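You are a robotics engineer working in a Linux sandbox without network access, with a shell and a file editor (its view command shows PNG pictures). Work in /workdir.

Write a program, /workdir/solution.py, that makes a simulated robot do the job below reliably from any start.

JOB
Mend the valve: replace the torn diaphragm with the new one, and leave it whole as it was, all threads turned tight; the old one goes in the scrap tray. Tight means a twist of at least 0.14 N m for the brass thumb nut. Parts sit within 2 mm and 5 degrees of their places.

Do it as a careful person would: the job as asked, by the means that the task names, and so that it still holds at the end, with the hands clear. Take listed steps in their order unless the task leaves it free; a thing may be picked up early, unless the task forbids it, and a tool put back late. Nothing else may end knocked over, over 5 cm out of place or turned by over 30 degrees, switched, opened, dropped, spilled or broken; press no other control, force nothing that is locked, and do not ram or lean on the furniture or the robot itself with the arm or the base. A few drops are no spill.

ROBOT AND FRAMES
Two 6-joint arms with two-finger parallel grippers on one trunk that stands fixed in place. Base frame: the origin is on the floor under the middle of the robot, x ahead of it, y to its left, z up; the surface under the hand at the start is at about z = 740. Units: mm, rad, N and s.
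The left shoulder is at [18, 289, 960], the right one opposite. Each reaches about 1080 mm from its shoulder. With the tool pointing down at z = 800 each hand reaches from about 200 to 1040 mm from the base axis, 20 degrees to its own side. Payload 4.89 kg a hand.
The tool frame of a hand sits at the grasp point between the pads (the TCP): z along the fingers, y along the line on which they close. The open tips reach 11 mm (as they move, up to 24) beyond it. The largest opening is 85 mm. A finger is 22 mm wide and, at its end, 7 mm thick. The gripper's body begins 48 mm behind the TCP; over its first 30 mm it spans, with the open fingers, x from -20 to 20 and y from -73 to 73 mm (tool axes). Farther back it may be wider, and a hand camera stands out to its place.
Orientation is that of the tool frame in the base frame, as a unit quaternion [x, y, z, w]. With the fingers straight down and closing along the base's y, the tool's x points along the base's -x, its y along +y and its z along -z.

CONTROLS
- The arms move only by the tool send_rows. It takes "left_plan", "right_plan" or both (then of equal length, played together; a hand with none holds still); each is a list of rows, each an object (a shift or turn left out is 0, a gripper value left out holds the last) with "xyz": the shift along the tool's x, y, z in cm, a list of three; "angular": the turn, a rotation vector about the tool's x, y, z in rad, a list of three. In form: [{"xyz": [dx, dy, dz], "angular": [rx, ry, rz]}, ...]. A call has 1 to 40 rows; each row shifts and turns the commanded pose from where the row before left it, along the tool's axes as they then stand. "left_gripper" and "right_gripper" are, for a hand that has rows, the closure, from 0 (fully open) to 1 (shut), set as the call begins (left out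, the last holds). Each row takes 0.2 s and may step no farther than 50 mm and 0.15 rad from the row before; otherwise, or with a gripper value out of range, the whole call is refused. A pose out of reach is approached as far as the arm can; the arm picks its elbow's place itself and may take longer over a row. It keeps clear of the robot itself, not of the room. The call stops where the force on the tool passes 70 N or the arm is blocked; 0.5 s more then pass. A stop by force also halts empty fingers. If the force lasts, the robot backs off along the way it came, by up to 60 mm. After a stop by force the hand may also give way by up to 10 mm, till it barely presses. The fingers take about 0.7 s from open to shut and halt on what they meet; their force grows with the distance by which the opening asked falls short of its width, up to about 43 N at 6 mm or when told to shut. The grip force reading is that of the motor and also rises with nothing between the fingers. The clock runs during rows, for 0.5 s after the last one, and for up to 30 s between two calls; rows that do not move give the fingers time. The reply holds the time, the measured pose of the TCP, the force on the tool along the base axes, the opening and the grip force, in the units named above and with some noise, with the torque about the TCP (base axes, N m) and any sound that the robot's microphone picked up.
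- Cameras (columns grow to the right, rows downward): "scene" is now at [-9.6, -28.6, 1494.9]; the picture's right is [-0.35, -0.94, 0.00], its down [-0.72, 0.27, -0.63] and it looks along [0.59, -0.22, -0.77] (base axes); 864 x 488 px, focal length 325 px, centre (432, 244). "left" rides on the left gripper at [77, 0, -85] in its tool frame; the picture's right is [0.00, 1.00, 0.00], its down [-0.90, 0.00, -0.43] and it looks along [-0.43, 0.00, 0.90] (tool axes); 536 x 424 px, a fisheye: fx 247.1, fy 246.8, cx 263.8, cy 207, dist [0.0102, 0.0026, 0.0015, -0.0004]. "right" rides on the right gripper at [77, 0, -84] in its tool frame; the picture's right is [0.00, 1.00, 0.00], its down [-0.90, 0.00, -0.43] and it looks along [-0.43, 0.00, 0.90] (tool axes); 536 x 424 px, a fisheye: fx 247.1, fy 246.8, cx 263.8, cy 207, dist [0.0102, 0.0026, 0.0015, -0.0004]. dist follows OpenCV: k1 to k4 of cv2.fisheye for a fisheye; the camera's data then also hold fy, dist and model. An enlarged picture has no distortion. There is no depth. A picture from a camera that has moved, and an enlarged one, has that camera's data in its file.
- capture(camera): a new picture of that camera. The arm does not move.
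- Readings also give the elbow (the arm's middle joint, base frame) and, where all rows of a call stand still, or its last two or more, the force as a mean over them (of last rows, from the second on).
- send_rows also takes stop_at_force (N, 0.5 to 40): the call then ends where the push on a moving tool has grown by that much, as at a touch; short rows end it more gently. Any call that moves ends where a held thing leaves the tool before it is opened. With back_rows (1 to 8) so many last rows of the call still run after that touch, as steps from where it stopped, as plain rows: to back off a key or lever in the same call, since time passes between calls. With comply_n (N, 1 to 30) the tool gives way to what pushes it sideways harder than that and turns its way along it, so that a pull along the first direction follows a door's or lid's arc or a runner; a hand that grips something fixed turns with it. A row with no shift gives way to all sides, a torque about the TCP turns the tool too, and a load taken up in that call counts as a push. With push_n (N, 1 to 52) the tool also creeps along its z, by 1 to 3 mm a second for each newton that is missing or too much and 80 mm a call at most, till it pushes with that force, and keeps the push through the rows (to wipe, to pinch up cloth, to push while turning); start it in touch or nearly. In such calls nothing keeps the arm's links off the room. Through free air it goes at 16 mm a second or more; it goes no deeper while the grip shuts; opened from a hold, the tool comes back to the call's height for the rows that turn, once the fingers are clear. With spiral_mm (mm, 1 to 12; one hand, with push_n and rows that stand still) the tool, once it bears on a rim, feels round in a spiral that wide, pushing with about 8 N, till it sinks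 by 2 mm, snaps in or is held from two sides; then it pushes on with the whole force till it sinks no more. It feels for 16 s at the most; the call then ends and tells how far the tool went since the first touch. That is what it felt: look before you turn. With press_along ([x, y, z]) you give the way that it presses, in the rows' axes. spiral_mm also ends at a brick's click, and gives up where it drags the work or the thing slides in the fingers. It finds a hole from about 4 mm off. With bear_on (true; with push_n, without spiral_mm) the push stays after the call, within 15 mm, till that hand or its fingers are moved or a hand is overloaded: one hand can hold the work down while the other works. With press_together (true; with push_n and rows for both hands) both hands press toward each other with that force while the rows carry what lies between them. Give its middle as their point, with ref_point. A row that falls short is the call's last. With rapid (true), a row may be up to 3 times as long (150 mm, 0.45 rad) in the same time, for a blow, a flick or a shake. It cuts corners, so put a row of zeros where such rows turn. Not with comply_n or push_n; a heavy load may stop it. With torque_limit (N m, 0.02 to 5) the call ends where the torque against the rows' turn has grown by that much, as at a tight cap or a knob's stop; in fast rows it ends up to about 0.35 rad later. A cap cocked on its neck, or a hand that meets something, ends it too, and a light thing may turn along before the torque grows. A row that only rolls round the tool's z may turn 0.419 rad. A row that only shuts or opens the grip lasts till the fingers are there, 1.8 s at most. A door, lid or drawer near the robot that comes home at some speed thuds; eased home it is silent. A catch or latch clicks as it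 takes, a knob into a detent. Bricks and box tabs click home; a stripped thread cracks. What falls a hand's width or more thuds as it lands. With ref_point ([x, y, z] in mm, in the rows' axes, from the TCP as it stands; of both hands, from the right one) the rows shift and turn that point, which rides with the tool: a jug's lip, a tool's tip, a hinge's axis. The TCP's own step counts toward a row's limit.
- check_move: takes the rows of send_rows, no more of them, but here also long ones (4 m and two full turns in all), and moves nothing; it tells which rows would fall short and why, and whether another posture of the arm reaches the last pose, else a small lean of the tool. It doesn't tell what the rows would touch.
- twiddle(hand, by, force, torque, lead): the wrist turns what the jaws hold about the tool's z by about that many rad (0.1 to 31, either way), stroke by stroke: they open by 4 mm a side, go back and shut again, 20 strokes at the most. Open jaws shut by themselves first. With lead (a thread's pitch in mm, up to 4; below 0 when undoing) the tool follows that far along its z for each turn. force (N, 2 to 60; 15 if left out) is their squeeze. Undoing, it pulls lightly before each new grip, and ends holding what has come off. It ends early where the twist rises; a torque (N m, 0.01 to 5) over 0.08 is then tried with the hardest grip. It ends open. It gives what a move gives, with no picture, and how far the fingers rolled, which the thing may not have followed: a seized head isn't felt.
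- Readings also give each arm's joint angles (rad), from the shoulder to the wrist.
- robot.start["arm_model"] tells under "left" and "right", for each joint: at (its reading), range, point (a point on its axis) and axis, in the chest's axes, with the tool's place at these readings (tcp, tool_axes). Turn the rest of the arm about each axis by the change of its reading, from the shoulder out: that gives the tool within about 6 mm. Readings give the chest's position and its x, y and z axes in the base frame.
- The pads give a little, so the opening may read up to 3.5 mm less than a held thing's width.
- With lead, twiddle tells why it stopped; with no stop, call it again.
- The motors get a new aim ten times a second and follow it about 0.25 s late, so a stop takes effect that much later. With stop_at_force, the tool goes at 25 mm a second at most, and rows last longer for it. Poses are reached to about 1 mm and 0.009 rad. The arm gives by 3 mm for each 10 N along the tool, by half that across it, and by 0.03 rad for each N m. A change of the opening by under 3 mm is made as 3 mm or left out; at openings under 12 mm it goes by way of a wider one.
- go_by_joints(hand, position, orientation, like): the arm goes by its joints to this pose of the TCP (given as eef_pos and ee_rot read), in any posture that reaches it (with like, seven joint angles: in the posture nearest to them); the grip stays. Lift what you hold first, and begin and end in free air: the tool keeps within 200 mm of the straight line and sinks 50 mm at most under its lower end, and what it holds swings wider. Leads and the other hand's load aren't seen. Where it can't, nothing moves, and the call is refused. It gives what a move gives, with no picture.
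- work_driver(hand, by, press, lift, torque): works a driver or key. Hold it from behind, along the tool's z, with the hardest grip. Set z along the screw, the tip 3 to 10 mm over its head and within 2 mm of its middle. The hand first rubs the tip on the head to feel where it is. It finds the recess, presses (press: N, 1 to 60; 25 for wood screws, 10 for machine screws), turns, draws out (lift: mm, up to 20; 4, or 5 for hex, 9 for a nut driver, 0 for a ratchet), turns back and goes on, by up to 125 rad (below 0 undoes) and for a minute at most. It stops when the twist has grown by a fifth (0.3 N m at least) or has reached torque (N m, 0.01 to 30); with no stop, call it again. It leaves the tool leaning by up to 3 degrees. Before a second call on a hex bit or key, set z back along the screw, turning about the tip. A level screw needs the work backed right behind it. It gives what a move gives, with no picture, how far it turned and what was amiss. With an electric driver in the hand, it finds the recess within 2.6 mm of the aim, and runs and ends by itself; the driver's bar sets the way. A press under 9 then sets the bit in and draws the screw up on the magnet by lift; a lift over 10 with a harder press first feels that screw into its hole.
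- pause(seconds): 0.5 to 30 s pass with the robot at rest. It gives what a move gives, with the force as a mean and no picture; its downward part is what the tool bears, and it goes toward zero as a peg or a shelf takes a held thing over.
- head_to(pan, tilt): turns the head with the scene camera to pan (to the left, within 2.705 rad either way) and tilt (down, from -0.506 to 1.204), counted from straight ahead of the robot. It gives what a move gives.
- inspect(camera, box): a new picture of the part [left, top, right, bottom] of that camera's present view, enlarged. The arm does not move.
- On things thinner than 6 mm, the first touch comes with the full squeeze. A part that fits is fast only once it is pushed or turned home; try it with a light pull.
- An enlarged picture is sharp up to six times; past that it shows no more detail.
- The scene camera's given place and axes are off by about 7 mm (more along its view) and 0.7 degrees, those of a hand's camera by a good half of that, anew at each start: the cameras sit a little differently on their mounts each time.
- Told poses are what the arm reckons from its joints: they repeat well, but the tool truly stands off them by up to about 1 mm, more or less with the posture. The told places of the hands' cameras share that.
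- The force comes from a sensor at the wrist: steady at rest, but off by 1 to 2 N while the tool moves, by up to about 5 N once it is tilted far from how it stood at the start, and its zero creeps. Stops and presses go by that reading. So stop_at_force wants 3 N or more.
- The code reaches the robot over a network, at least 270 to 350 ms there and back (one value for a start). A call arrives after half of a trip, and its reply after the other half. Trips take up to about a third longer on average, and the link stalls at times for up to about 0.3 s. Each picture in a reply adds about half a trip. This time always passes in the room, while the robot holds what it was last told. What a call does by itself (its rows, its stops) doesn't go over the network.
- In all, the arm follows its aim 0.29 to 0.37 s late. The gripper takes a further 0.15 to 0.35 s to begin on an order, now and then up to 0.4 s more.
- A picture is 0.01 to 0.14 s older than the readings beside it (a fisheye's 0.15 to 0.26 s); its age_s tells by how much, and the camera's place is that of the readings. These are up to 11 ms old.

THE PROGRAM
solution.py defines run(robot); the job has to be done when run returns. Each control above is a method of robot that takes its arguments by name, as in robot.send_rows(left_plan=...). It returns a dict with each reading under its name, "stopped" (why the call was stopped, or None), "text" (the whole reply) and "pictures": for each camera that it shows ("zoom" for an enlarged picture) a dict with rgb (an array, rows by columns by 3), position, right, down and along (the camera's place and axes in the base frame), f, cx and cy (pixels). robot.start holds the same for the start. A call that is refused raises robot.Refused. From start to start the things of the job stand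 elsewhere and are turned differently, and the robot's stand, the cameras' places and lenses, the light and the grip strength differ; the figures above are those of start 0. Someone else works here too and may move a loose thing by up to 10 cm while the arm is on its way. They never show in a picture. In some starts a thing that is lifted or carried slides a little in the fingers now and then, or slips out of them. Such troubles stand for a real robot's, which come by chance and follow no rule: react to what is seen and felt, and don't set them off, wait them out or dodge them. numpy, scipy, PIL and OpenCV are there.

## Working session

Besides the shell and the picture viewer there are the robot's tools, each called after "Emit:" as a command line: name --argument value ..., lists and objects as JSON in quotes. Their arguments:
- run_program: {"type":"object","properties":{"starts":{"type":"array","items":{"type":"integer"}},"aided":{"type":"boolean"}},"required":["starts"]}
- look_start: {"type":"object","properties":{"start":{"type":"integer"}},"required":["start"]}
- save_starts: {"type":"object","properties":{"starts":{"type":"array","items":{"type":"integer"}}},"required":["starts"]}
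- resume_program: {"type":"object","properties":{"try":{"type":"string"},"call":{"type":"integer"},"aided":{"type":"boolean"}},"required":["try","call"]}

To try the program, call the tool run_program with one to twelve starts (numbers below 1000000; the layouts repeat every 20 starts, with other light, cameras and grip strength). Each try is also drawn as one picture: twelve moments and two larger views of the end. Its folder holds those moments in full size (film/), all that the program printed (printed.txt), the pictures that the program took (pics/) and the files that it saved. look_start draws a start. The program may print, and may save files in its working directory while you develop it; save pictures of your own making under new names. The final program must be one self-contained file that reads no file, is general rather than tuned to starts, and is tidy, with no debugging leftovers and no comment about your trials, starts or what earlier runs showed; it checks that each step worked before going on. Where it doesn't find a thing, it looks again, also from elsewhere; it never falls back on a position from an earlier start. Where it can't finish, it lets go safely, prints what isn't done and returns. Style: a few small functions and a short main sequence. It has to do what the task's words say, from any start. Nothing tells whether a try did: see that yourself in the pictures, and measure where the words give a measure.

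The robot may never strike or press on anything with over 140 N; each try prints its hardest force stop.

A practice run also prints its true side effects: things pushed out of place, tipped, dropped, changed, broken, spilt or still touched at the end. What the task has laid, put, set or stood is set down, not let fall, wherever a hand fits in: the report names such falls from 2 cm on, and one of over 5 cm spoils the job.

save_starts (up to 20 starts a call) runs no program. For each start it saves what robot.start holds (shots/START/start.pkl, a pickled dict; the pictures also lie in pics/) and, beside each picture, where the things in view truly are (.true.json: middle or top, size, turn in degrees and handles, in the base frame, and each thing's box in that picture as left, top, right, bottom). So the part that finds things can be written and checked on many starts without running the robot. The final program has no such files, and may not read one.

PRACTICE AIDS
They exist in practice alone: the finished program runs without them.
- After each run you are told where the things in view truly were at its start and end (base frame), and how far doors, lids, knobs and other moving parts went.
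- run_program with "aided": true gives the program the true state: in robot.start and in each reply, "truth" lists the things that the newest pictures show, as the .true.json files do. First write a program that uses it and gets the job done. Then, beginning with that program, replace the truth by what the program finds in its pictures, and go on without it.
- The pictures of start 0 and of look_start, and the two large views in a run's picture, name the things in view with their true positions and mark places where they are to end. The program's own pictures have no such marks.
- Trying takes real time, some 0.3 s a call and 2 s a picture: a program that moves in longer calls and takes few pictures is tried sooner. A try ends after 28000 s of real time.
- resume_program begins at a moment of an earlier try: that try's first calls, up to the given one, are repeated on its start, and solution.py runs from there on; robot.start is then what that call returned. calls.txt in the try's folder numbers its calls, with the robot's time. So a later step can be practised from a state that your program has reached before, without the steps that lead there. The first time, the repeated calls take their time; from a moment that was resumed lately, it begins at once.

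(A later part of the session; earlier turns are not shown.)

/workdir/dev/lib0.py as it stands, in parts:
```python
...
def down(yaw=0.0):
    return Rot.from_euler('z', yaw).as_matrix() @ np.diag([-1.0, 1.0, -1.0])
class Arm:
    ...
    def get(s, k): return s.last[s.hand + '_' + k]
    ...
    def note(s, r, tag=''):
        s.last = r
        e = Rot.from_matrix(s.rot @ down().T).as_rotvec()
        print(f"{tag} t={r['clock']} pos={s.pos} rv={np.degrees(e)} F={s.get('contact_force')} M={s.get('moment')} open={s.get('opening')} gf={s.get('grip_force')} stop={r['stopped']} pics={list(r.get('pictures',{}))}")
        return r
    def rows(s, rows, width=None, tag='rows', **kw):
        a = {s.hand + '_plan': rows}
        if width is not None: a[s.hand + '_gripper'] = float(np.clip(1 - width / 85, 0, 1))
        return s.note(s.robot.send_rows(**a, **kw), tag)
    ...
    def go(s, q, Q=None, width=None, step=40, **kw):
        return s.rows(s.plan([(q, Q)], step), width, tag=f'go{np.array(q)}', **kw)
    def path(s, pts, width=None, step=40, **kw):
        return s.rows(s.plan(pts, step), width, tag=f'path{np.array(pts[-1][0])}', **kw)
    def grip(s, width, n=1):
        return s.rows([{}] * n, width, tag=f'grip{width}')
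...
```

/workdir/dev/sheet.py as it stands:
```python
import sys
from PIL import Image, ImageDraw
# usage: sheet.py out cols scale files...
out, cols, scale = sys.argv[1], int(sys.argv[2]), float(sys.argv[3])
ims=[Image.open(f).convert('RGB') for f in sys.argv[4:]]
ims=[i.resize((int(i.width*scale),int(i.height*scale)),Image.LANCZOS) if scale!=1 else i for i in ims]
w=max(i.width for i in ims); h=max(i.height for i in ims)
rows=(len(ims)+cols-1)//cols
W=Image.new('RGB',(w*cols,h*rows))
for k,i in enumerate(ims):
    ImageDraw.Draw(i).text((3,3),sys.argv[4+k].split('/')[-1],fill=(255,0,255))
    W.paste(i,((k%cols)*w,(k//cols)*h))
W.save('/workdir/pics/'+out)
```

```bash
cd /workdir; cut -c1-170 runs/004_start0/printed.txt | head -42; ls runs/004_start0/pics | tail -3
```

```text
go[551 -31 960] t=2.0 pos=[550.4 -30.8 960. ] rv=[0. 0. 0.] F=[-0.4, 0.3, 0.3] M=[-0.04, -0.07, 0.01] open=33.6 gf=0.1 stop=None pics=[]
go[551 -31 898] t=3.3 pos=[551.4 -31.7 897.7] rv=[0.   0.11 0.  ] F=[-0.2, -0.2, 0.6] M=[0.04, -0.02, 0.0] open=33.6 gf=0.1 stop=None pics=[]
roll3.14 t=5.8 pos=[550.8 -31.7 898.3] rv=[  0.18  -0.36 179.66] F=[-0.1, 0.2, 0.0] M=[-0.04, 0.0, 0.0] open=33.6 gf=0.1 stop=None pics=[]
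grip16 t=7.5 pos=[551.8 -31.3 898.4] rv=[  0.18  -0.36 179.88] F=[-0.8, 0.4, 0.4] M=[0.0, -0.1, -0.02] open=21.9 gf=33.4 stop=None pics=[]
roll-5.40 t=11.2 pos=[551.5 -31.8 899. ] rv=[  0.     0.29 129.59] F=[-0.1, -2.5, -0.9] M=[-0.07, -0.12, -0.01] open=21.9 gf=33.4 stop=None pics=[]
real 10.08552360534668
pull t=13.2 pos=[551.5 -31.8 899. ] rv=[  0.     0.43 129.69] F=[0.0, -3.8, -6.9] M=[-0.07, -0.15, 0.01] open=21.9 gf=33.2 stop=None pics=[]
[-0.06, -3.95, -7.09]
back t=14.6 pos=[551.5 -31.8 899. ] rv=[  0.14   0.29 129.59] F=[-1.4, -2.9, -0.4] M=[-0.03, -0.08, 0.01] open=21.9 gf=32.9 stop=None pics=[]
grip32 t=16.0 pos=[551.4 -31.6 899.8] rv=[  0.14  -0.14 129.33] F=[-0.4, -0.1, -0.4] M=[0.01, -0.05, 0.0] open=31.5 gf=0.2 stop=None pics=[]
roll5.40 t=19.6 pos=[551.6 -31.3 898.7] rv=[  0.36  -0.18 180.  ] F=[-0.3, 0.0, -0.2] M=[0.0, -0.04, -0.01] open=31.5 gf=0.0 stop=None pics=[]
total 27.976839780807495
[[873.0, 888.0], [872.0, 887.0]]
grip16 t=21.8 pos=[551.7 -31.4 898.9] rv=[  -0.36    0.18 -179.66] F=[-0.4, 0.3, 0.0] M=[-0.02, -0.05, 0.01] open=21.6 gf=32.8 stop=None pics=[]
roll-5.40 t=25.5 pos=[551.2 -31.7 899.6] rv=[ -0.14   0.29 129.84] F=[-0.8, -2.6, -0.5] M=[-0.01, -0.1, -0.01] open=21.6 gf=33.2 stop=None pics=[]
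real 7.534407377243042
pull t=27.4 pos=[551.2 -31.7 899.6] rv=[ -0.14   0.29 129.43] F=[-0.3, 0.1, -9.8] M=[-0.03, -0.07, 0.03] open=21.6 gf=33.5 stop=None pics=[]
[-0.1, -0.3, -9.11]
back t=28.9 pos=[551.2 -31.7 899.6] rv=[ -0.14   0.29 129.43] F=[-1.5, 0.6, -1.9] M=[-0.02, -0.05, 0.02] open=21.6 gf=33.6 stop=None pics=[]
grip32 t=30.4 pos=[551.2 -31.6 900.7] rv=[ -0.14   0.29 129.43] F=[-0.1, 0.1, -0.3] M=[0.0, -0.02, 0.0] open=32.4 gf=0.1 stop=None pics=[]
roll5.40 t=34.2 pos=[551.7 -31.4 901.1] rv=[  -0.      0.36 -180.  ] F=[-0.4, 0.0, -0.4] M=[0.01, -0.06, 0.0] open=32.4 gf=0.2 stop=None pics=[]
total 49.84415125846863
[[873.0, 888.0], [872.0, 887.0]]
grip16 t=37.0 pos=[551.7 -31.2 901.1] rv=[  -0.18   -0.   -179.89] F=[-0.6, 0.9, 0.0] M=[-0.07, -0.05, 0.01] open=21.6 gf=26.0 stop=None pics=[]
roll-5.40 t=40.7 pos=[551.5 -31.9 901.7] rv=[ -0.29   0.14 129.43] F=[-0.6, -2.9, -0.3] M=[0.03, -0.06, -0.01] open=20.4 gf=22.2 stop=None pics=[]
real 8.632344007492065
pull t=42.6 pos=[551.5 -31.9 901.7] rv=[ -0.29   0.14 129.69] F=[0.5, -4.1, -6.9] M=[-0.04, -0.11, 0.0] open=20.4 gf=22.5 stop=None pics=[]
[0.35, -4.09, -6.88]
back t=44.1 pos=[551.5 -31.9 901.7] rv=[ -0.29   0.14 129.69] F=[-0.5, -3.4, -2.4] M=[-0.02, -0.1, -0.02] open=20.4 gf=22.5 stop=None pics=[]
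grip32 t=46.3 pos=[551.5 -31.9 901.7] rv=[ -0.29   0.14 129.84] F=[-0.3, 0.1, -0.3] M=[-0.02, -0.04, 0.0] open=31.5 gf=0.1 stop=None pics=[]
roll5.40 t=50.0 pos=[551.3 -31.1 902. ] rv=[  0.18  -0.18 179.89] F=[-0.4, 0.0, -0.2] M=[0.01, -0.05, -0.01] open=31.5 gf=0.1 stop=None pics=[]
total 75.23488998413086
[[874.0, 889.0], [872.0, 887.0]]
grip16 t=52.3 pos=[551.4 -31.1 902.2] rv=[  -0.18   -0.   -179.77] F=[-0.4, -0.2, -0.6] M=[0.04, -0.06, 0.0] open=20.4 gf=24.3 stop=None pics=[]
roll-5.40 t=56.8 pos=[551.1 -31.5 902.6] rv=[  0.     0.14 129.33] F=[0.3, -0.1, -4.1] M=[-0.02, -0.02, 0.03] open=20.4 gf=25.1 stop=None pics=[]
real 8.161988496780396
pull t=58.8 pos=[551.1 -31.5 902.6] rv=[  0.     0.29 129.33] F=[-0.3, -0.1, -13.6] M=[-0.02, -0.03, 0.01] open=20.4 gf=24.4 stop=None pics=[]
[0.19, -0.41, -12.58]
back t=60.4 pos=[551.1 -31.5 902.6] rv=[  0.     0.29 129.33] F=[-1.4, 0.7, -5.6] M=[-0.03, 0.02, 0.02] open=20.4 gf=24.5 stop=None pics=[]
grip32 t=63.1 pos=[551.2 -31.4 901.7] rv=[  0.     0.43 129.33] F=[0.0, 0.4, -0.1] M=[-0.05, 0.01, -0.01] open=31.5 gf=0.2 stop=None pics=[]
roll5.40 t=66.9 pos=[551.8 -31.4 903.3] rv=[  0.18   0.   179.77] F=[-0.2, 0.6, -0.3] M=[-0.08, -0.03, 0.0] open=31.5 gf=0.0 stop=None pics=[]
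total 96.14702725410461
065_left.png
069_zoom.json
069_zoom.png
```

```bash
cd /workdir; cat >> dev/lib0.py <<'EOF'
def roll(a, ang, dz=0.0, width=None, **kw):
    n = int(np.ceil(abs(ang)/0.41))
    return a.rows([{'xyz':[0,0,dz/10/n],'angular':[0,0,ang/n]}]*n, width, tag=f'roll{ang:.2f}', **kw)
def touch(a, dist, f=4, step=2.0, **kw):
    n = int(np.ceil(dist/step))
    return a.rows([{'xyz':[0,0,dist/10/n]}]*n, tag='touch', stop_at_force=f, **kw)
def zoom(robot, a, box=(180,150,350,320)):
    r = robot.inspect(camera=a.hand, box=list(box)); return r
def names(r, *keys):
    for t in r.get('truth', []):
        if not keys and t['name'] not in ('leaflet', 'scrap', 'scrap tray') or any(k in t['name'] for k in keys):
            print('    ', t['name'], t.get('centre'), t['size'], t['yaw'], t.get('tilt'), t.get('foot_top_z'))
EOF
cat > dev/e3.py <<'EOF'
def run(robot):
    a = Arm(robot, 'left')
    a.path([([420,-31,940],down(0)),([420,-31,780],down(0))])
    r=touch(a, 20); print(r['text'].split('head pan')[1])
    a.grip(34)
    a.path([([420,-31,930],down(0)),([589,-69,930],down(0))])
    zoom(robot,a)
    a.go([589,-69,897.5], down(0))
    roll(a, 3.14)
    for k in range(9):
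        a.grip(16)
        roll(a, -5.4, -0.86)
        if k>=4:
            r=a.rows([{'xyz':[0,0,-0.1]}]*3+[{},{}], tag='pull'); print(r['left_mean force'])
            if abs(r['left_mean force'][2])<2: break
            a.rows([{'xyz':[0,0,0.1]}]*3, tag='back')
        a.grip(32)
        roll(a, 5.4)
    a.go(a.pos+[0,0,30])
    a.go(a.pos,down(0))
    a.path([([420,-100,940],down(0)),([420,-100,775],down(0))])
    r=touch(a, 20)
    a.grip(34)
    a.path([([420,-100,930],down(0)),([570,-50,930],down(0))], width=75)
    names(zoom(robot,a))
    a.go([570,-50,874],down(0))
    a.grip(50)
    zoom(robot,a)
    a.go([570,-50,930],down(0), step=10)
    names(zoom(robot,a))
    a.path([([430,60,930],down(0)),([430,60,775],down(0))])
    r=touch(a, 20)
    a.grip(75)
    names(zoom(robot,a))
    a.path([([430,60,930],down(0)),([570,-50,930],down(0))])
    names(zoom(robot,a))
    names(robot.capture(camera='left'))
EOF
cat dev/lib0.py dev/e3.py > solution.py
```

```text
(no output)
```

Emit:
resume_program --try "runs/004_start0" --call 52 --aided true

```text
start 0: the program ran to its end; ended at 237 s after 57 calls; force stops 0; side effects: none; picture: runs/005_start0/film.png
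truly, at the start (base frame, mm): new diaphragm middle [648.0, 33.0, 747.0], turned 39.0 degrees; guide plate middle [570.0, -50.0, 816.0], turned -90.0 degrees; air cylinder middle [570.0, -56.0, 837.0], turned -90.0 degrees; valve cover middle [570.0, -50.0, 862.0], turned -90.0 degrees; brass thumb nut middle [551.0, -31.0, 879.0], turned -90.0 degrees; brass thumb nut middle [589.0, -69.0, 879.0], turned -90.0 degrees; scrap top [620.0, -350.0, 744.0], turned -90.0 degrees; scrap tray middle [620.0, -350.0, 757.0], turned -90.0 degrees; leaflet middle [826.0, -26.0, 873.0], turned -98.0 degrees
truly, at the end (base frame, mm): new diaphragm middle [648.0, 33.0, 747.0], turned 39.0 degrees; guide plate middle [570.0, -50.0, 816.0], turned -90.0 degrees; air cylinder middle [570.0, -56.0, 837.0], turned -90.0 degrees; valve piston middle [570.0, -50.0, 845.0], turned -90.0 degrees; stroke sleeve middle [570.0, -50.0, 852.0], turned -90.0 degrees; valve cover middle [429.0, 60.0, 750.0], turned -90.0 degrees; brass thumb nut middle [421.0, -30.0, 747.0], turned 158.0 degrees; brass thumb nut middle [420.0, -100.0, 747.0], turned 158.0 degrees; scrap top [620.0, -350.0, 744.0], turned -90.0 degrees; leaflet middle [826.0, -26.0, 873.0], turned -98.0 degrees; scrap tray middle [620.0, -350.0, 757.0], turned -90.0 degrees
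rv=[ 0.   -0.23  0.34] F=[-0.3, 0.5, -1.8] M=[-0.06, -0.03, 0.01] open=56.1 gf=33.5 stop=None pics=[]
touch t=231.1 pos=[429.9  59.9 761.8] rv=[ 0.   -0.23  0.34] F=[0.1, -0.4, -0.8] M=[0.0, -0.05, 0.03] open=56.1 gf=34.0 stop=stopped in row 9 (left hand): the force on the tool changed by as much as was asked; the commanded pose now lies on the row's line, as far along as the tool got pics=[]
grip75 t=232.8 pos=[429.9  59.9 761.8] rv=[ 0.   -0.11  0.34] F=[0.1, -0.2, -0.2] M=[0.02, 0.01, 0.03] open=75.6 gf=0.0 stop=None pics=[]
     new diaphragm [648.0, 33.0, 747.0] [40.0, 40.0, 14.0] 39.0 0 [740.0, 754.0]
     guide plate [570.0, -50.0, 816.0] [56.0, 56.0, 12.0] -90.0 0 [810.0, 822.0]
     air cylinder [570.0, -56.0, 837.0] [67.0, 56.0, 30.0] -90.0 0 [822.0, 852.0]
     valve cover [429.0, 60.0, 750.0] [56.0, 56.0, 20.0] -90.0 0 [740.0, 760.0]
     brass thumb nut [421.0, -30.0, 747.0] [22.0, 22.0, 15.0] 158.0 0 [740.0, 755.0]
     brass thumb nut [420.0, -100.0, 747.0] [22.0, 22.0, 15.0] 158.0 0 [740.0, 755.0]
path[570 -50 930] t=236.2 pos=[569.4 -50.7 929.9] rv=[ 0.11  0.23 -0.23] F=[-0.6, 0.2, -0.5] M=[-0.04, -0.06, 0.01] open=75.6 gf=0.0 stop=None pics=[]
     new diaphragm [648.0, 33.0, 747.0] [40.0, 40.0, 14.0] 39.0 0 [740.0, 754.0]
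     guide plate [570.0, -50.0, 816.0] [56.0, 56.0, 12.0] -90.0 0 [810.0, 822.0]
     air cylinder [570.0, -56.0, 837.0] [67.0, 56.0, 30.0] -90.0 0 [822.0, 852.0]
     valve piston [570.0, -50.0, 845.0] [33.0, 33.0, 42.0] -90.0 0 [824.0, 866.0]
     stroke sleeve [570.0, -50.0, 852.0] [22.0, 22.0, 19.0] -90.0 0 [843.0, 862.0]
     valve cover [429.0, 60.0, 750.0] [56.0, 56.0, 20.0] -90.0 0 [740.0, 760.0]
     brass thumb nut [421.0, -30.0, 747.0] [22.0, 22.0, 15.0] 158.0 0 [740.0, 755.0]
     brass thumb nut [420.0, -100.0, 747.0] [22.0, 22.0, 15.0] 158.0 0 [740.0, 755.0]
     new diaphragm [648.0, 33.0, 747.0] [40.0, 40.0, 14.0] 39.0 0 [740.0, 754.0]
     guide plate [570.0, -50.0, 816.0] [56.0, 56.0, 12.0] -90.0 0 [810.0, 822.0]
     air cylinder [570.0, -56.0, 837.0] [67.0, 56.0, 30.0] -90.0 0 [822.0, 852.0]
     valve piston [570.0, -50.0, 845.0] [33.0, 33.0, 42.0] -90.0 0 [824.0, 866.0]
     stroke sleeve [570.0, -50.0, 852.0] [22.0, 22.0, 19.0] -90.0 0 [843.0, 862.0]
     valve cover [429.0, 60.0, 750.0] [56.0, 56.0, 20.0] -90.0 0 [740.0, 760.0]
     brass thumb nut [421.0, -30.0, 747.0] [22.0, 22.0, 15.0] 158.0 0 [740.0, 755.0]
     brass thumb nut [420.0, -100.0, 747.0] [22.0, 22.0, 15.0] 158.0 0 [740.0, 755.0]
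```

```bash
cd /workdir; grep -v "^     " runs/005_start0/printed.txt | cut -c1-150 | grep -v "^roll\|^grip32" | head -40; P=runs/005_start0/pics; ls $P/*.png; python3 dev/sheet.py a.png 3 0.8 $(ls $P/*zoom.png | tail -5)
```

```text
path[420 -31 780] t=115.2 pos=[420.3 -30.  780.6] rv=[0.34 0.11 0.  ] F=[-0.3, -0.3, -0.5] M=[0.04, -0.04, 0.01] open=20.4 gf=24.0 stop=None pics=[]
touch t=117.6 pos=[420.4 -30.1 770.4] rv=[0.46 0.23 0.  ] F=[-0.2, -0.2, 0.0] M=[0.03, -0.01, 0.02] open=20.4 gf=24.6 stop=stopped in row 8 (left hand
, tilt: [-0.358, 0.885]
stopped in row 8 (left hand): the force on the tool changed by as much as was asked; the commanded pose now lies on the row's line, as far along as th
grip34 t=119.1 pos=[420.4 -30.1 770.5] rv=[0.46 0.23 0.  ] F=[0.0, -0.3, 0.1] M=[0.04, 0.0, 0.01] open=33.6 gf=0.0 stop=None pics=[]
path[589 -69 930] t=121.8 pos=[588.1 -69.1 930.4] rv=[-0.11  0.34 -0.11] F=[-0.2, -0.4, -0.3] M=[0.04, -0.01, 0.02] open=33.6 gf=0.1 stop=None pics=[]
go[589.  -69.  897.5] t=123.6 pos=[589.6 -68.8 897.2] rv=[ 0.11 -0.46  0.  ] F=[-0.2, 0.0, -0.2] M=[0.0, -0.02, 0.0] open=33.6 gf=0.1 stop=None pics=[
grip16 t=127.8 pos=[589.5 -69.2 897.3] rv=[ -0.72   0.18 179.88] F=[0.0, -1.5, -0.1] M=[0.07, -0.02, -0.02] open=21.9 gf=33.0 stop=None pics=[]
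grip16 t=138.5 pos=[589.6 -69.2 898.8] rv=[   0.72   -0.36 -180.  ] F=[-0.3, -0.4, -0.4] M=[0.01, -0.03, -0.02] open=21.6 gf=32.8 stop=None pics=[]
grip16 t=149.4 pos=[589.4 -69.4 900.3] rv=[ -0.54  -0.18 179.88] F=[-0.6, -0.4, -0.4] M=[0.03, -0.05, 0.02] open=21.3 gf=25.6 stop=None pics=[]
grip16 t=160.1 pos=[589.7 -69.1 901.8] rv=[ -0.54   0.18 179.88] F=[0.1, -0.2, 0.1] M=[-0.01, -0.01, 0.02] open=20.4 gf=26.5 stop=None pics=[]
grip16 t=170.7 pos=[589.6 -69.3 902.9] rv=[ -0.72   0.18 179.77] F=[-0.1, -0.1, -0.2] M=[-0.06, 0.01, 0.01] open=20.4 gf=25.0 stop=None pics=[]
pull t=176.3 pos=[589.3 -69.6 903.6] rv=[ -0.43   0.   129.59] F=[-0.2, -4.1, -7.6] M=[-0.08, -0.11, -0.02] open=20.4 gf=24.9 stop=None pics=[]
[-0.21, -3.98, -7.4]
back t=177.8 pos=[589.3 -69.6 903.6] rv=[ -0.43   0.   129.59] F=[-1.4, -3.0, -1.5] M=[-0.06, -0.08, 0.01] open=20.4 gf=24.8 stop=None pics=[]
grip16 t=184.7 pos=[589.8 -69.  904.2] rv=[ -0.72   0.18 179.77] F=[-0.3, 0.2, -0.3] M=[-0.03, -0.03, 0.01] open=20.4 gf=24.8 stop=None pics=[]
pull t=190.4 pos=[589.5 -70.  904.8] rv=[ -0.29  -0.14 129.59] F=[-0.2, -3.8, -7.2] M=[-0.12, -0.1, 0.01] open=20.4 gf=24.6 stop=None pics=[]
[-0.12, -3.86, -7.22]
back t=191.9 pos=[589.5 -70.  904.8] rv=[ -0.29  -0.14 129.59] F=[-1.3, -2.9, -1.2] M=[-0.07, -0.06, 0.01] open=20.4 gf=24.6 stop=None pics=[]
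grip16 t=198.6 pos=[589.8 -69.2 905.5] rv=[   0.72   -0.36 -180.  ] F=[3.0, -1.4, -0.5] M=[-0.05, -0.02, 0.01] open=20.4 gf=25.0 stop=None pics=[]
pull t=204.2 pos=[590.  -68.6 910.2] rv=[ -0.57  -0.14 129.18] F=[-0.1, -0.1, -1.0] M=[0.0, -0.01, -0.02] open=20.4 gf=24.5 stop=None pics=[]
[-0.17, -0.01, -0.9]
go[590.  -68.6 940.2] t=205.3 pos=[589.1 -68.1 940.7] rv=[ -0.57  -0.14 129.18] F=[-0.4, 0.0, -1.2] M=[-0.01, -0.05, -0.02] open=20.4 gf=24.4 stop=Non
go[589.1 -68.1 940.7] t=209.6 pos=[589.8 -68.7 940.1] rv=[ 0.   -0.11  0.11] F=[0.0, 0.0, -0.8] M=[-0.01, 0.01, 0.01] open=20.4 gf=24.4 stop=None pics
path[ 420 -100  775] t=212.5 pos=[ 418.6 -100.4  775.1] rv=[ 0.   -0.11  0.23] F=[-0.1, 0.2, -0.2] M=[-0.01, -0.01, 0.0] open=20.4 gf=25.0 stop=None p
touch t=214.3 pos=[ 419.1 -100.3  769.6] rv=[ 0.   -0.11  0.23] F=[-0.3, 0.3, 0.0] M=[-0.06, -0.04, 0.01] open=20.4 gf=24.6 stop=stopped in row 5 (lef
grip34 t=215.9 pos=[ 419.  -100.2  769.6] rv=[ 0.   -0.11  0.23] F=[0.0, 0.7, -0.1] M=[-0.12, 0.02, 0.01] open=33.6 gf=0.2 stop=None pics=[]
path[570 -50 930] t=218.6 pos=[571.2 -50.5 929.7] rv=[ 0.11  0.46 -0.34] F=[-0.2, 0.2, -0.3] M=[-0.03, -0.04, 0.0] open=74.7 gf=0.0 stop=None pics=[]
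go[570 -50 874] t=220.4 pos=[570.2 -50.  873.8] rv=[ 0.   -0.23  0.23] F=[0.0, 0.3, 0.0] M=[-0.04, 0.0, 0.02] open=74.7 gf=0.0 stop=None pics=[]
grip50 t=222.7 pos=[570.3 -49.9 874. ] rv=[-0.11 -0.23  0.23] F=[-0.1, 0.1, -0.1] M=[-0.01, -0.01, 0.02] open=56.1 gf=33.5 stop=None pics=[]
go[570 -50 930] t=225.3 pos=[570.1 -50.1 929.5] rv=[ 0.    0.11 -0.23] F=[-0.1, 0.0, -2.5] M=[0.0, -0.02, 0.01] open=56.1 gf=34.1 stop=None pics=[]
path[430  60 775] t=228.6 pos=[429.8  59.9 774.7] rv=[ 0.   -0.23  0.34] F=[-0.3, 0.5, -1.8] M=[-0.06, -0.03, 0.01] open=56.1 gf=33.5 stop=None pics=[
touch t=231.1 pos=[429.9  59.9 761.8] rv=[ 0.   -0.23  0.34] F=[0.1, -0.4, -0.8] M=[0.0, -0.05, 0.03] open=56.1 gf=34.0 stop=stopped in row 9 (left ha
grip75 t=232.8 pos=[429.9  59.9 761.8] rv=[ 0.   -0.11  0.34] F=[0.1, -0.2, -0.2] M=[0.02, 0.01, 0.03] open=75.6 gf=0.0 stop=None pics=[]
path[570 -50 930] t=236.2 pos=[569.4 -50.7 929.9] rv=[ 0.11  0.23 -0.23] F=[-0.6, 0.2, -0.5] M=[-0.04, -0.06, 0.01] open=75.6 gf=0.0 stop=None pics=[]
runs/005_start0/pics/070_zoom.png
runs/005_start0/pics/076_zoom.png
runs/005_start0/pics/125_zoom.png
runs/005_start0/pics/129_zoom.png
runs/005_start0/pics/131_zoom.png
runs/005_start0/pics/135_zoom.png
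runs/005_start0/pics/138_zoom.png
runs/005_start0/pics/139_left.png
```

View /workdir/pics/a.png

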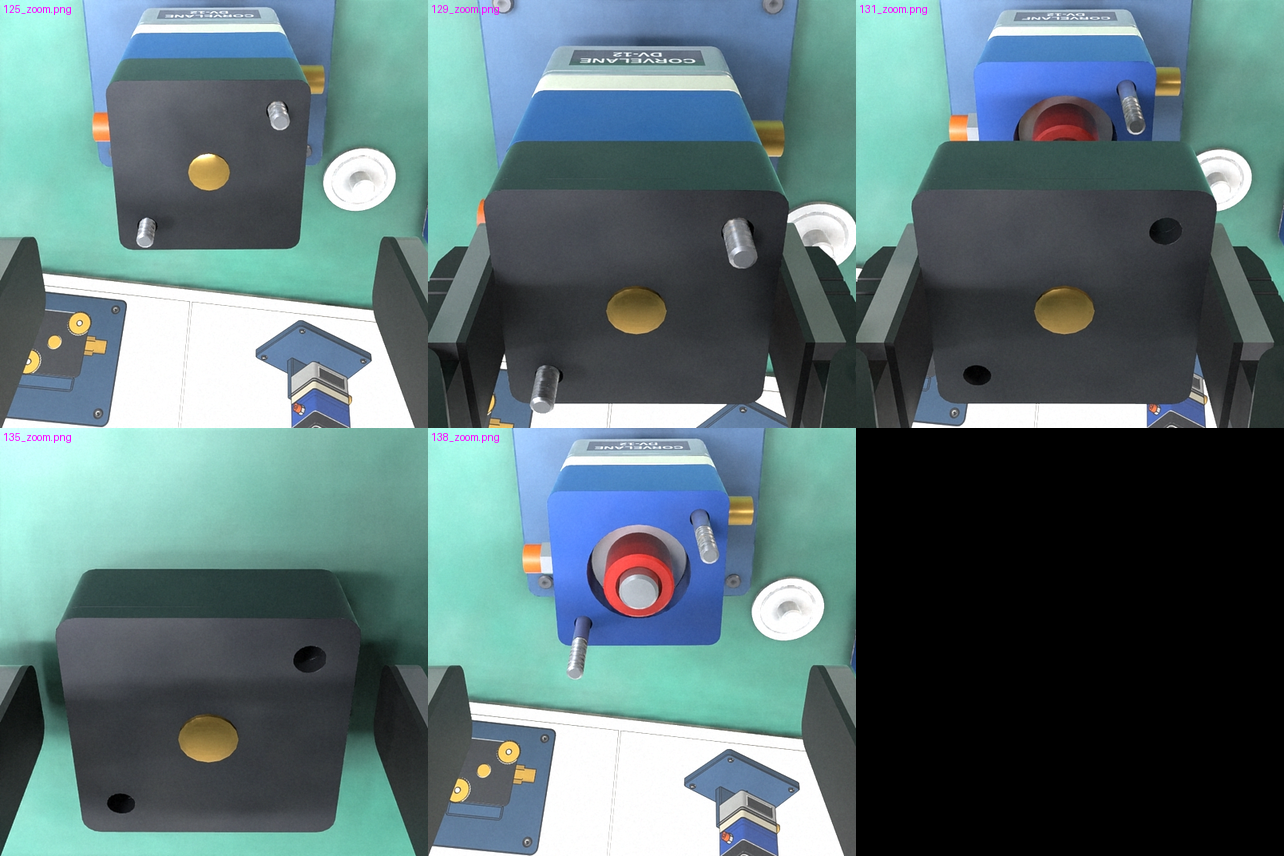

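```bash
cd /workdir; cat >> dev/lib0.py <<'EOF'
def project(pic, P):
    P = np.atleast_2d(P) - pic['position']
    x, y, z = P @ pic['right'], P @ pic['down'], P @ pic['along']
    if pic.get('model') == 'fisheye':
        r = np.hypot(x, y) + 1e-9; th = np.arctan2(r, z); k = pic['dist']
        d = th * (1 + k[0]*th**2 + k[1]*th**4 + k[2]*th**6 + k[3]*th**8)
        return np.c_[pic['f']*d*x/r + pic['cx'], pic['fy']*d*y/r + pic['cy']]
    return np.c_[pic['f']*x/z + pic['cx'], pic['f']*y/z + pic['cy']]
def aim(robot, cam, P, half):
    pic = robot.capture(camera=cam)['pictures'][cam]
    u, v = project(pic, P)[0]
    h = half / np.linalg.norm(np.array(P) - pic['position']) * pic['f']
    return robot.inspect(camera=cam, box=[int(u-h), int(v-h), int(u+h), int(v+h)])
EOF
cat > dev/e4.py <<'EOF'
def run(robot):
    a = Arm(robot, 'left'); b = Arm(robot,'right')
    z = np.array([0, np.cos(0.1), -np.sin(0.1)]); y = np.array([1.,0,0]); x = np.cross(y,z)
    R = np.c_[x,y,z]
    print(R)
    b.note(robot.go_by_joints(hand='right', position=[570,-220,930], orientation=Rot.from_matrix(R).as_quat().tolist()))
    def take(name, zg, wo, wc, park, foot, up=1000):
        a.go([570,-50,930], down(0), width=wo)
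        a.go([570,-50,zg], down(0), step=20)
        a.grip(wc)
        a.go([570,-50,zg+75], down(0), step=8)
        a.go([570,-50,1040], down(0))
        names(aim(robot,'right',[570,-50,1040-(zg-foot)+10],45))
        if park is None: return
        a.path([([*park,960],down(0)),([*park,740+zg-foot+10],down(0))])
        touch(a,20); a.grip(wo)
        a.path([([*park,930],down(0)),([570,-50,930],down(0))], width=75)
        names(zoom(robot,a))
    take('sleeve', 877, 34, 16, (420,-170), 843)
    take('piston', 877, 24, 5, None, 824)
    names(robot.inspect(camera='left', box=[180,200,350,370]))
    a.go([640,100,960],down(0))
    names(zoom(robot,a))
    a.go([570,-50+40,930],down(0))
    names(zoom(robot,a,(110,150,280,320)))
EOF
cat dev/lib0.py dev/e4.py > solution.py; tail -2 runs/005_start0/calls.txt
```

```text
108 236.5 s inspect
109 237.0 s capture
```

Emit:
resume_program --try "runs/005_start0" --call 109 --aided true

```text
start 0: the program ran to its end; ended at 278 s after 25 calls; force stops 0; side effects: none; picture: runs/006_start0/film.png
truly, at the start (base frame, mm): new diaphragm middle [648.0, 33.0, 747.0], turned 39.0 degrees; guide plate middle [570.0, -50.0, 816.0], turned -90.0 degrees; air cylinder middle [570.0, -56.0, 837.0], turned -90.0 degrees; valve cover middle [570.0, -50.0, 862.0], turned -90.0 degrees; brass thumb nut middle [551.0, -31.0, 879.0], turned -90.0 degrees; brass thumb nut middle [589.0, -69.0, 879.0], turned -90.0 degrees; scrap top [620.0, -350.0, 744.0], turned -90.0 degrees; scrap tray middle [620.0, -350.0, 757.0], turned -90.0 degrees; leaflet middle [826.0, -26.0, 873.0], turned -98.0 degrees
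truly, at the end (base frame, mm): new diaphragm middle [648.0, 33.0, 747.0], turned 39.0 degrees; guide plate middle [570.0, -51.0, 816.0], turned -90.0 degrees; air cylinder middle [570.0, -56.0, 837.0], turned -90.0 degrees; valve cover middle [570.0, -51.0, 862.0], turned -90.0 degrees; brass thumb nut middle [421.0, -30.0, 747.0], turned 158.0 degrees; brass thumb nut middle [537.0, -153.0, 749.0], turned 18.0 degrees; scrap top [620.0, -350.0, 744.0], turned -90.0 degrees; scrap tray middle [620.0, -350.0, 757.0], turned -90.0 degrees; leaflet middle [826.0, -26.0, 873.0], turned -98.0 degrees
ing left the tool; the commanded pose is now the measured one pics=[]
go[ 570  -50 1040] t=271.9 pos=[ 569.7  -49.4 1040.5] rv=[ 0.    0.23 -0.11] F=[-0.3, -0.1, -0.9] M=[0.02, -0.06, 0.01] open=6.0 gf=0.0 stop=None pics=[]
     new diaphragm [648.0, 33.0, 747.0] [40.0, 40.0, 14.0] 39.0 0 [740.0, 754.0]
     guide plate [570.0, -51.0, 816.0] [56.0, 56.0, 12.0] -90.0 0 [810.0, 822.0]
     air cylinder [570.0, -56.0, 837.0] [67.0, 56.0, 30.0] -90.0 0 [822.0, 852.0]
     valve cover [570.0, -51.0, 862.0] [56.0, 56.0, 20.0] -90.0 0 [852.0, 872.0]
     brass thumb nut [421.0, -30.0, 747.0] [22.0, 22.0, 15.0] 158.0 0 [740.0, 755.0]
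     brass thumb nut [537.0, -153.0, 749.0] [22.0, 22.0, 15.0] 18.0 47 [734.0, 765.0]
     new diaphragm [648.0, 33.0, 747.0] [40.0, 40.0, 14.0] 39.0 0 [740.0, 754.0]
     guide plate [570.0, -51.0, 816.0] [56.0, 56.0, 12.0] -90.0 0 [810.0, 822.0]
     air cylinder [570.0, -56.0, 837.0] [67.0, 56.0, 30.0] -90.0 0 [822.0, 852.0]
     valve cover [570.0, -51.0, 862.0] [56.0, 56.0, 20.0] -90.0 0 [852.0, 872.0]
     brass thumb nut [421.0, -30.0, 747.0] [22.0, 22.0, 15.0] 158.0 0 [740.0, 755.0]
     brass thumb nut [537.0, -153.0, 749.0] [22.0, 22.0, 15.0] 18.0 47 [734.0, 765.0]
go[640 100 960] t=275.2 pos=[640.2  99.3 959.5] rv=[-0.23 -0.11 -0.11] F=[-0.7, -0.3, -0.3] M=[0.05, -0.1, 0.03] open=6.0 gf=0.1 stop=None pics=[]
     new diaphragm [648.0, 33.0, 747.0] [40.0, 40.0, 14.0] 39.0 0 [740.0, 754.0]
     guide plate [570.0, -51.0, 816.0] [56.0, 56.0, 12.0] -90.0 0 [810.0, 822.0]
     air cylinder [570.0, -56.0, 837.0] [67.0, 56.0, 30.0] -90.0 0 [822.0, 852.0]
     valve cover [570.0, -51.0, 862.0] [56.0, 56.0, 20.0] -90.0 0 [852.0, 872.0]
     brass thumb nut [421.0, -30.0, 747.0] [22.0, 22.0, 15.0] 158.0 0 [740.0, 755.0]
     brass thumb nut [537.0, -153.0, 749.0] [22.0, 22.0, 15.0] 18.0 47 [734.0, 765.0]
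go[570 -10 930] t=277.4 pos=[570.6  -9.4 929.5] rv=[ 0.23 -0.34  0.34] F=[-0.2, 0.1, -0.7] M=[-0.03, 0.0, 0.0] open=6.0 gf=0.1 stop=None pics=[]
     new diaphragm [648.0, 33.0, 747.0] [40.0, 40.0, 14.0] 39.0 0 [740.0, 754.0]
     guide plate [570.0, -51.0, 816.0] [56.0, 56.0, 12.0] -90.0 0 [810.0, 822.0]
     air cylinder [570.0, -56.0, 837.0] [67.0, 56.0, 30.0] -90.0 0 [822.0, 852.0]
     valve cover [570.0, -51.0, 862.0] [56.0, 56.0, 20.0] -90.0 0 [852.0, 872.0]
     brass thumb nut [421.0, -30.0, 747.0] [22.0, 22.0, 15.0] 158.0 0 [740.0, 755.0]
     brass thumb nut [537.0, -153.0, 749.0] [22.0, 22.0, 15.0] 18.0 47 [734.0, 765.0]
```

```bash
cd /workdir; R=$(ls -d runs/* | tail -1); grep -v "^     [nb]" $R/printed.txt | cut -c1-150 | head -40; P=$R/pics; ls $P/*.png; python3 dev/sheet.py a.png 3 0.8 $(ls $P/*zoom.png | tail -6)
```

```text
[[-0.   1.   0. ]
 [ 0.1  0.   1. ]
 [ 1.   0.  -0.1]]
 t=239.0 pos=[ 569.7 -219.9  929.8] rv=[ 64.82  65.09 -71.95] F=[-1.4, -2.2, 0.1] M=[0.05, -0.12, -0.25] open=85.2 gf=0.2 stop=None pics=[]
go[570 -50 930] t=241.4 pos=[570.5 -50.7 930.4] rv=[-0.34  0.11 -0.23] F=[-0.1, -0.1, -0.1] M=[0.0, -0.01, 0.02] open=33.9 gf=0.0 stop=None pics=[]
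go[570 -50 877] t=243.5 pos=[570.2 -50.5 895.1] rv=[ 0.11 -0.23 -0.23] F=[-6.6, 4.0, 38.3] M=[0.13, 0.27, -0.01] open=32.7 gf=7.5 stop=None pics=[]
grip16 t=246.3 pos=[570.9 -50.1 896. ] rv=[ 0.34 -0.34 -0.23] F=[-4.1, 3.1, 39.7] M=[0.27, 0.39, -0.01] open=12.3 gf=0.7 stop=None pics=[]
go[570 -50 952] t=247.8 pos=[569.1 -49.8 904.1] rv=[-0.23  0.11  0.23] F=[-0.5, -0.1, -1.0] M=[0.01, -0.06, 0.01] open=16.5 gf=0.2 stop=stopped in row
go[ 570  -50 1040] t=249.5 pos=[ 569.8  -50.  1040.1] rv=[-0.23  0.11  0.23] F=[-0.3, 0.0, -0.7] M=[-0.01, -0.03, 0.0] open=16.5 gf=0.0 stop=None pics
     guide plate [570.0, -51.0, 816.0] [56.0, 56.0, 12.0] -90.0 0 [810.0, 822.0]
     air cylinder [570.0, -56.0, 837.0] [67.0, 56.0, 30.0] -90.0 0 [822.0, 852.0]
     valve cover [570.0, -51.0, 862.0] [56.0, 56.0, 20.0] -90.0 0 [852.0, 872.0]
path[ 420 -170  784] t=253.5 pos=[ 420.  -168.2  783. ] rv=[ 0.34  0.   -0.34] F=[-0.3, 0.0, 0.0] M=[0.01, -0.04, 0.02] open=16.5 gf=0.0 stop=None pic
touch t=256.6 pos=[ 420.2 -168.5  764.2] rv=[ 0.23 -0.11 -0.34] F=[-0.1, 0.1, 0.5] M=[-0.01, -0.04, 0.02] open=16.5 gf=0.1 stop=stopped in row 10 (lef
grip34 t=258.1 pos=[ 420.2 -168.5  764.2] rv=[ 0.23 -0.11 -0.34] F=[-0.2, 0.0, 0.0] M=[-0.01, -0.02, 0.03] open=34.5 gf=0.0 stop=None pics=[]
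path[570 -50 930] t=261.0 pos=[569.5 -49.2 930.5] rv=[-0.11 -0.23  0.23] F=[-0.8, -0.2, -0.1] M=[0.01, -0.1, 0.01] open=75.6 gf=0.0 stop=None pics=[]
     guide plate [570.0, -51.0, 816.0] [56.0, 56.0, 12.0] -90.0 0 [810.0, 822.0]
     air cylinder [570.0, -56.0, 837.0] [67.0, 56.0, 30.0] -90.0 0 [822.0, 852.0]
     valve cover [570.0, -51.0, 862.0] [56.0, 56.0, 20.0] -90.0 0 [852.0, 872.0]
go[570 -50 930] t=263.2 pos=[570.6 -50.5 929.6] rv=[ 0.23  0.23 -0.23] F=[-0.4, -0.2, -0.3] M=[0.01, -0.04, 0.01] open=24.3 gf=0.0 stop=None pics=[]
go[570 -50 877] t=265.3 pos=[569.9 -50.2 895.9] rv=[-0.11 -0.34 -0.11] F=[-7.4, 3.4, 38.8] M=[0.18, 0.24, 0.02] open=23.1 gf=8.5 stop=None pics=[]
grip5 t=268.4 pos=[570.6 -50.  895.9] rv=[-0.11 -0.23 -0.23] F=[-3.8, 4.4, 38.1] M=[0.16, 0.25, -0.02] open=0.0 gf=7.7 stop=None pics=[]
go[570 -50 952] t=270.1 pos=[569.5 -49.4 908.8] rv=[-0.11 -0.11  0.46] F=[-0.5, -0.2, -0.9] M=[0.02, -0.06, -0.01] open=6.0 gf=0.0 stop=stopped in row
go[ 570  -50 1040] t=271.9 pos=[ 569.7  -49.4 1040.5] rv=[ 0.    0.23 -0.11] F=[-0.3, -0.1, -0.9] M=[0.02, -0.06, 0.01] open=6.0 gf=0.0 stop=None pics
     guide plate [570.0, -51.0, 816.0] [56.0, 56.0, 12.0] -90.0 0 [810.0, 822.0]
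     air cylinder [570.0, -56.0, 837.0] [67.0, 56.0, 30.0] -90.0 0 [822.0, 852.0]
     valve cover [570.0, -51.0, 862.0] [56.0, 56.0, 20.0] -90.0 0 [852.0, 872.0]
     guide plate [570.0, -51.0, 816.0] [56.0, 56.0, 12.0] -90.0 0 [810.0, 822.0]
     air cylinder [570.0, -56.0, 837.0] [67.0, 56.0, 30.0] -90.0 0 [822.0, 852.0]
     valve cover [570.0, -51.0, 862.0] [56.0, 56.0, 20.0] -90.0 0 [852.0, 872.0]
go[640 100 960] t=275.2 pos=[640.2  99.3 959.5] rv=[-0.23 -0.11 -0.11] F=[-0.7, -0.3, -0.3] M=[0.05, -0.1, 0.03] open=6.0 gf=0.1 stop=None pics=[]
     guide plate [570.0, -51.0, 816.0] [56.0, 56.0, 12.0] -90.0 0 [810.0, 822.0]
     air cylinder [570.0, -56.0, 837.0] [67.0, 56.0, 30.0] -90.0 0 [822.0, 852.0]
     valve cover [570.0, -51.0, 862.0] [56.0, 56.0, 20.0] -90.0 0 [852.0, 872.0]
go[570 -10 930] t=277.4 pos=[570.6  -9.4 929.5] rv=[ 0.23 -0.34  0.34] F=[-0.2, 0.1, -0.7] M=[-0.03, 0.0, 0.0] open=6.0 gf=0.1 stop=None pics=[]
     guide plate [570.0, -51.0, 816.0] [56.0, 56.0, 12.0] -90.0 0 [810.0, 822.0]
     air cylinder [570.0, -56.0, 837.0] [67.0, 56.0, 30.0] -90.0 0 [822.0, 852.0]
     valve cover [570.0, -51.0, 862.0] [56.0, 56.0, 20.0] -90.0 0 [852.0, 872.0]
runs/006_start0/pics/141_left.png
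runs/006_start0/pics/149_right.png
runs/006_start0/pics/150_zoom.png
runs/006_start0/pics/155_zoom.png
runs/006_start0/pics/162_right.png
runs/006_start0/pics/163_zoom.png
runs/006_start0/pics/164_zoom.png
runs/006_start0/pics/166_zoom.png
runs/006_start0/pics/169_zoom.png
```

View /workdir/pics/a.png

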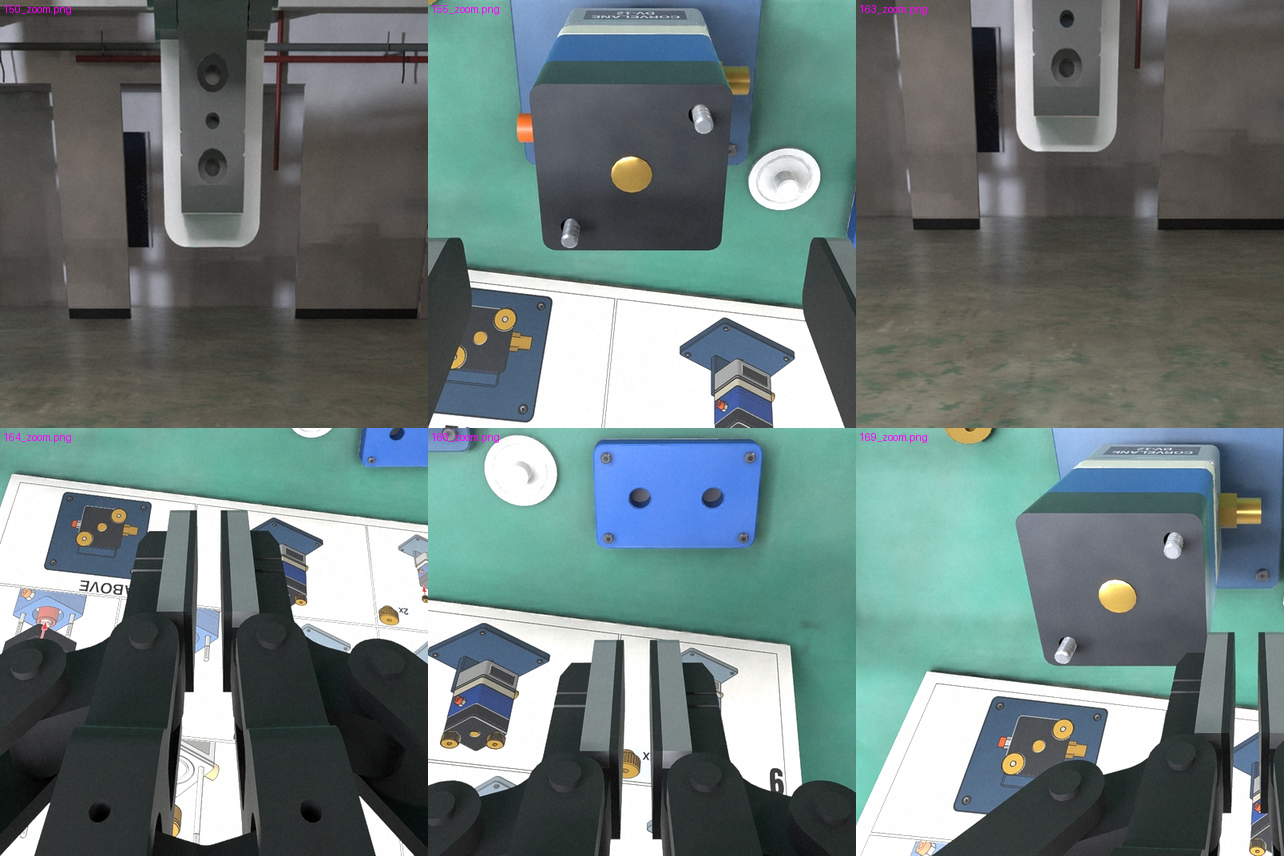

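View /workdir/runs/006_start0/film.png

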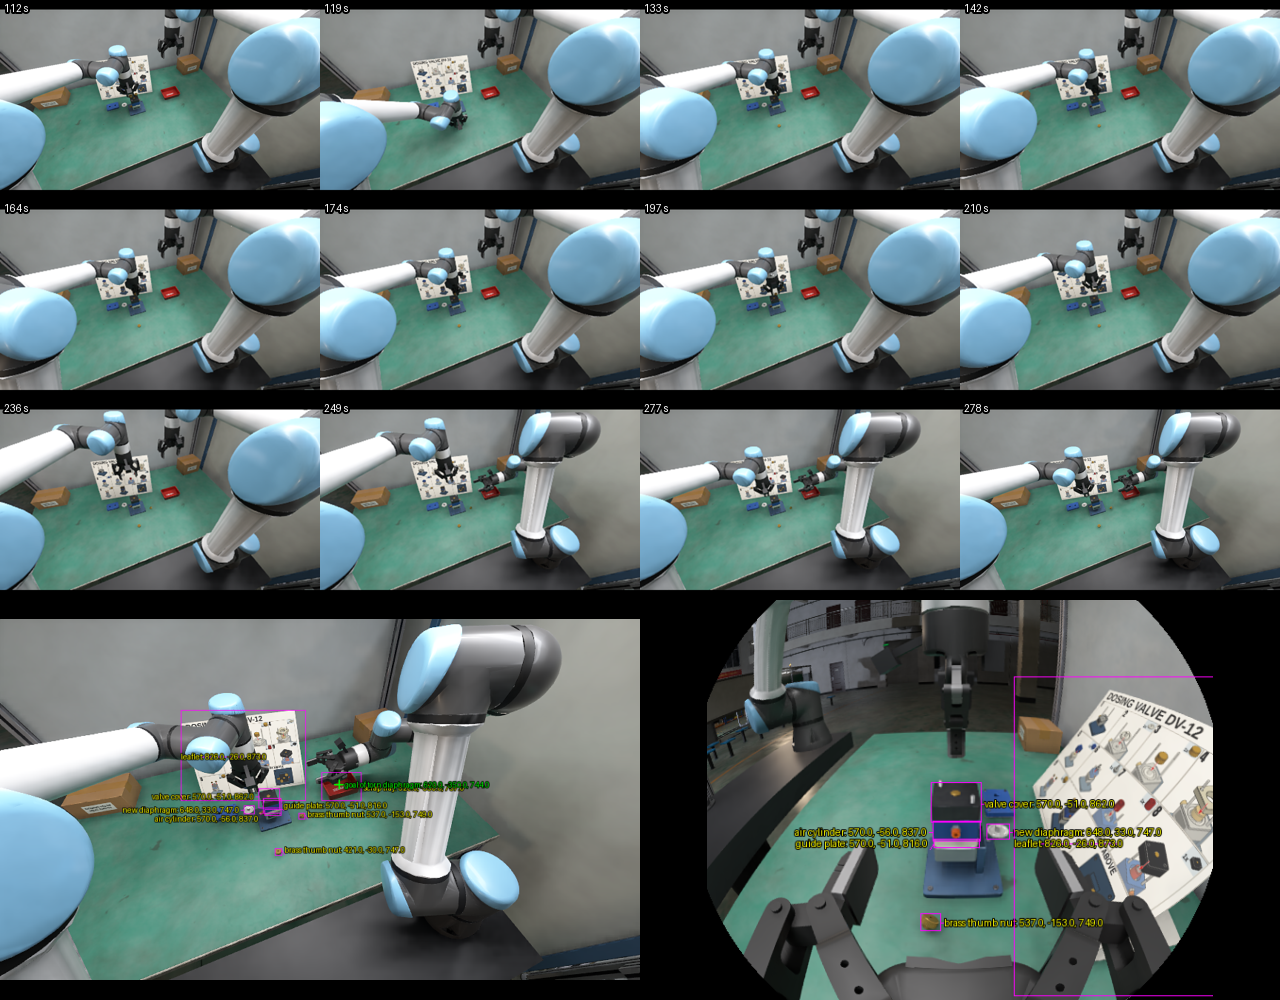

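```bash
cd /workdir; head -3 runs/006_start0/calls.txt; diff <(head -109 runs/006_start0/calls.txt) runs/005_start0/calls.txt | head -30; diff <(head -52 runs/005_start0/calls.txt) runs/004_start0/calls.txt | head; ls runs/006_start0/film
```

```text
1 2.0 s send_rows
2 3.3 s send_rows
3 5.8 s send_rows
93,94c93,94
< 93 211.4 s send_rows
< 94 214.4 s send_rows
---
> 93 212.5 s send_rows
> 94 214.3 s send_rows
99,109c99,109
< 99 222.0 s send_rows
< 100 222.2 s inspect
< 101 224.5 s send_rows
< 102 224.9 s inspect
< 103 227.8 s send_rows
< 104 230.7 s send_rows
< 105 232.2 s send_rows
< 106 232.5 s inspect
< 107 235.6 s send_rows
< 108 235.9 s inspect
< 109 236.4 s capture
---
> 99 222.7 s send_rows
> 100 223.0 s inspect
> 101 225.3 s send_rows
> 102 225.7 s inspect
> 103 228.6 s send_rows
> 104 231.1 s send_rows
> 105 232.8 s send_rows
> 106 233.1 s inspect
> 107 236.2 s send_rows
> 108 236.5 s inspect
> 109 237.0 s capture
00_112s.png
01_119s.png
02_133s.png
03_142s.png
04_164s.png
05_174s.png
06_197s.png
07_210s.png
08_236s.png
09_249s.png
10_277s.png
11_278s.png
```

```bash
cd /workdir; cat > dev/e4.py <<'EOF'
def run(robot):
    a = Arm(robot, 'left'); b = Arm(robot,'right')
    z = np.array([0.5, 0.85, -0.1]); z/=np.linalg.norm(z); y = np.cross(z,[0,0,1.]); y/=np.linalg.norm(y); x = np.cross(y,z)
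    R = np.c_[x,y,z]
    b.note(robot.go_by_joints(hand='right', position=[480,-200,930], orientation=Rot.from_matrix(R).as_quat().tolist()))
    seen=set()
    def new(r):
        for t in r['truth']:
            k=(t['name'],tuple(t.get('centre',[])))
            if k not in seen and 'scrap' not in t['name']:
                seen.add(k); print('    ', t['name'], t.get('centre'), t['size'], t['yaw'], t.get('tilt'), t.get('foot_top_z'))
    def take(name, zg, wo, wc, park, foot, yaw=0):
        print('==',name)
        a.go([570,-50,930], down(yaw), width=wo)
        a.go([570,-50,zg], down(yaw), step=20)
        a.grip(wc)
        a.go([570,-50,zg+75], down(yaw), step=8)
        a.go([570,-50,1050], down(0))
        new(aim(robot,'right',[570,-50,1050-(zg-foot)+10],45))
        if park is None: return
        a.path([([*park,960],down(0)),([*park,740+zg-foot+10],down(0))])
        touch(a,20); a.grip(wo)
        a.path([([*park,930],down(0)),([570,-50,930],down(0))], width=75)
        new(zoom(robot,a))
    take('cover', 874, 75, 50, (430,160), 852)
    take('sleeve', 877, 34, 16, (420,60), 843)
    take('piston', 877, 24, 5, None, 824)
    new(robot.inspect(camera='left', box=[180,200,350,370]))
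    a.go([600,-50,930],down(0))
    new(zoom(robot,a,(180,90,350,260)))
EOF
cat dev/lib0.py dev/e4.py > solution.py
```

```text
(no output)
```

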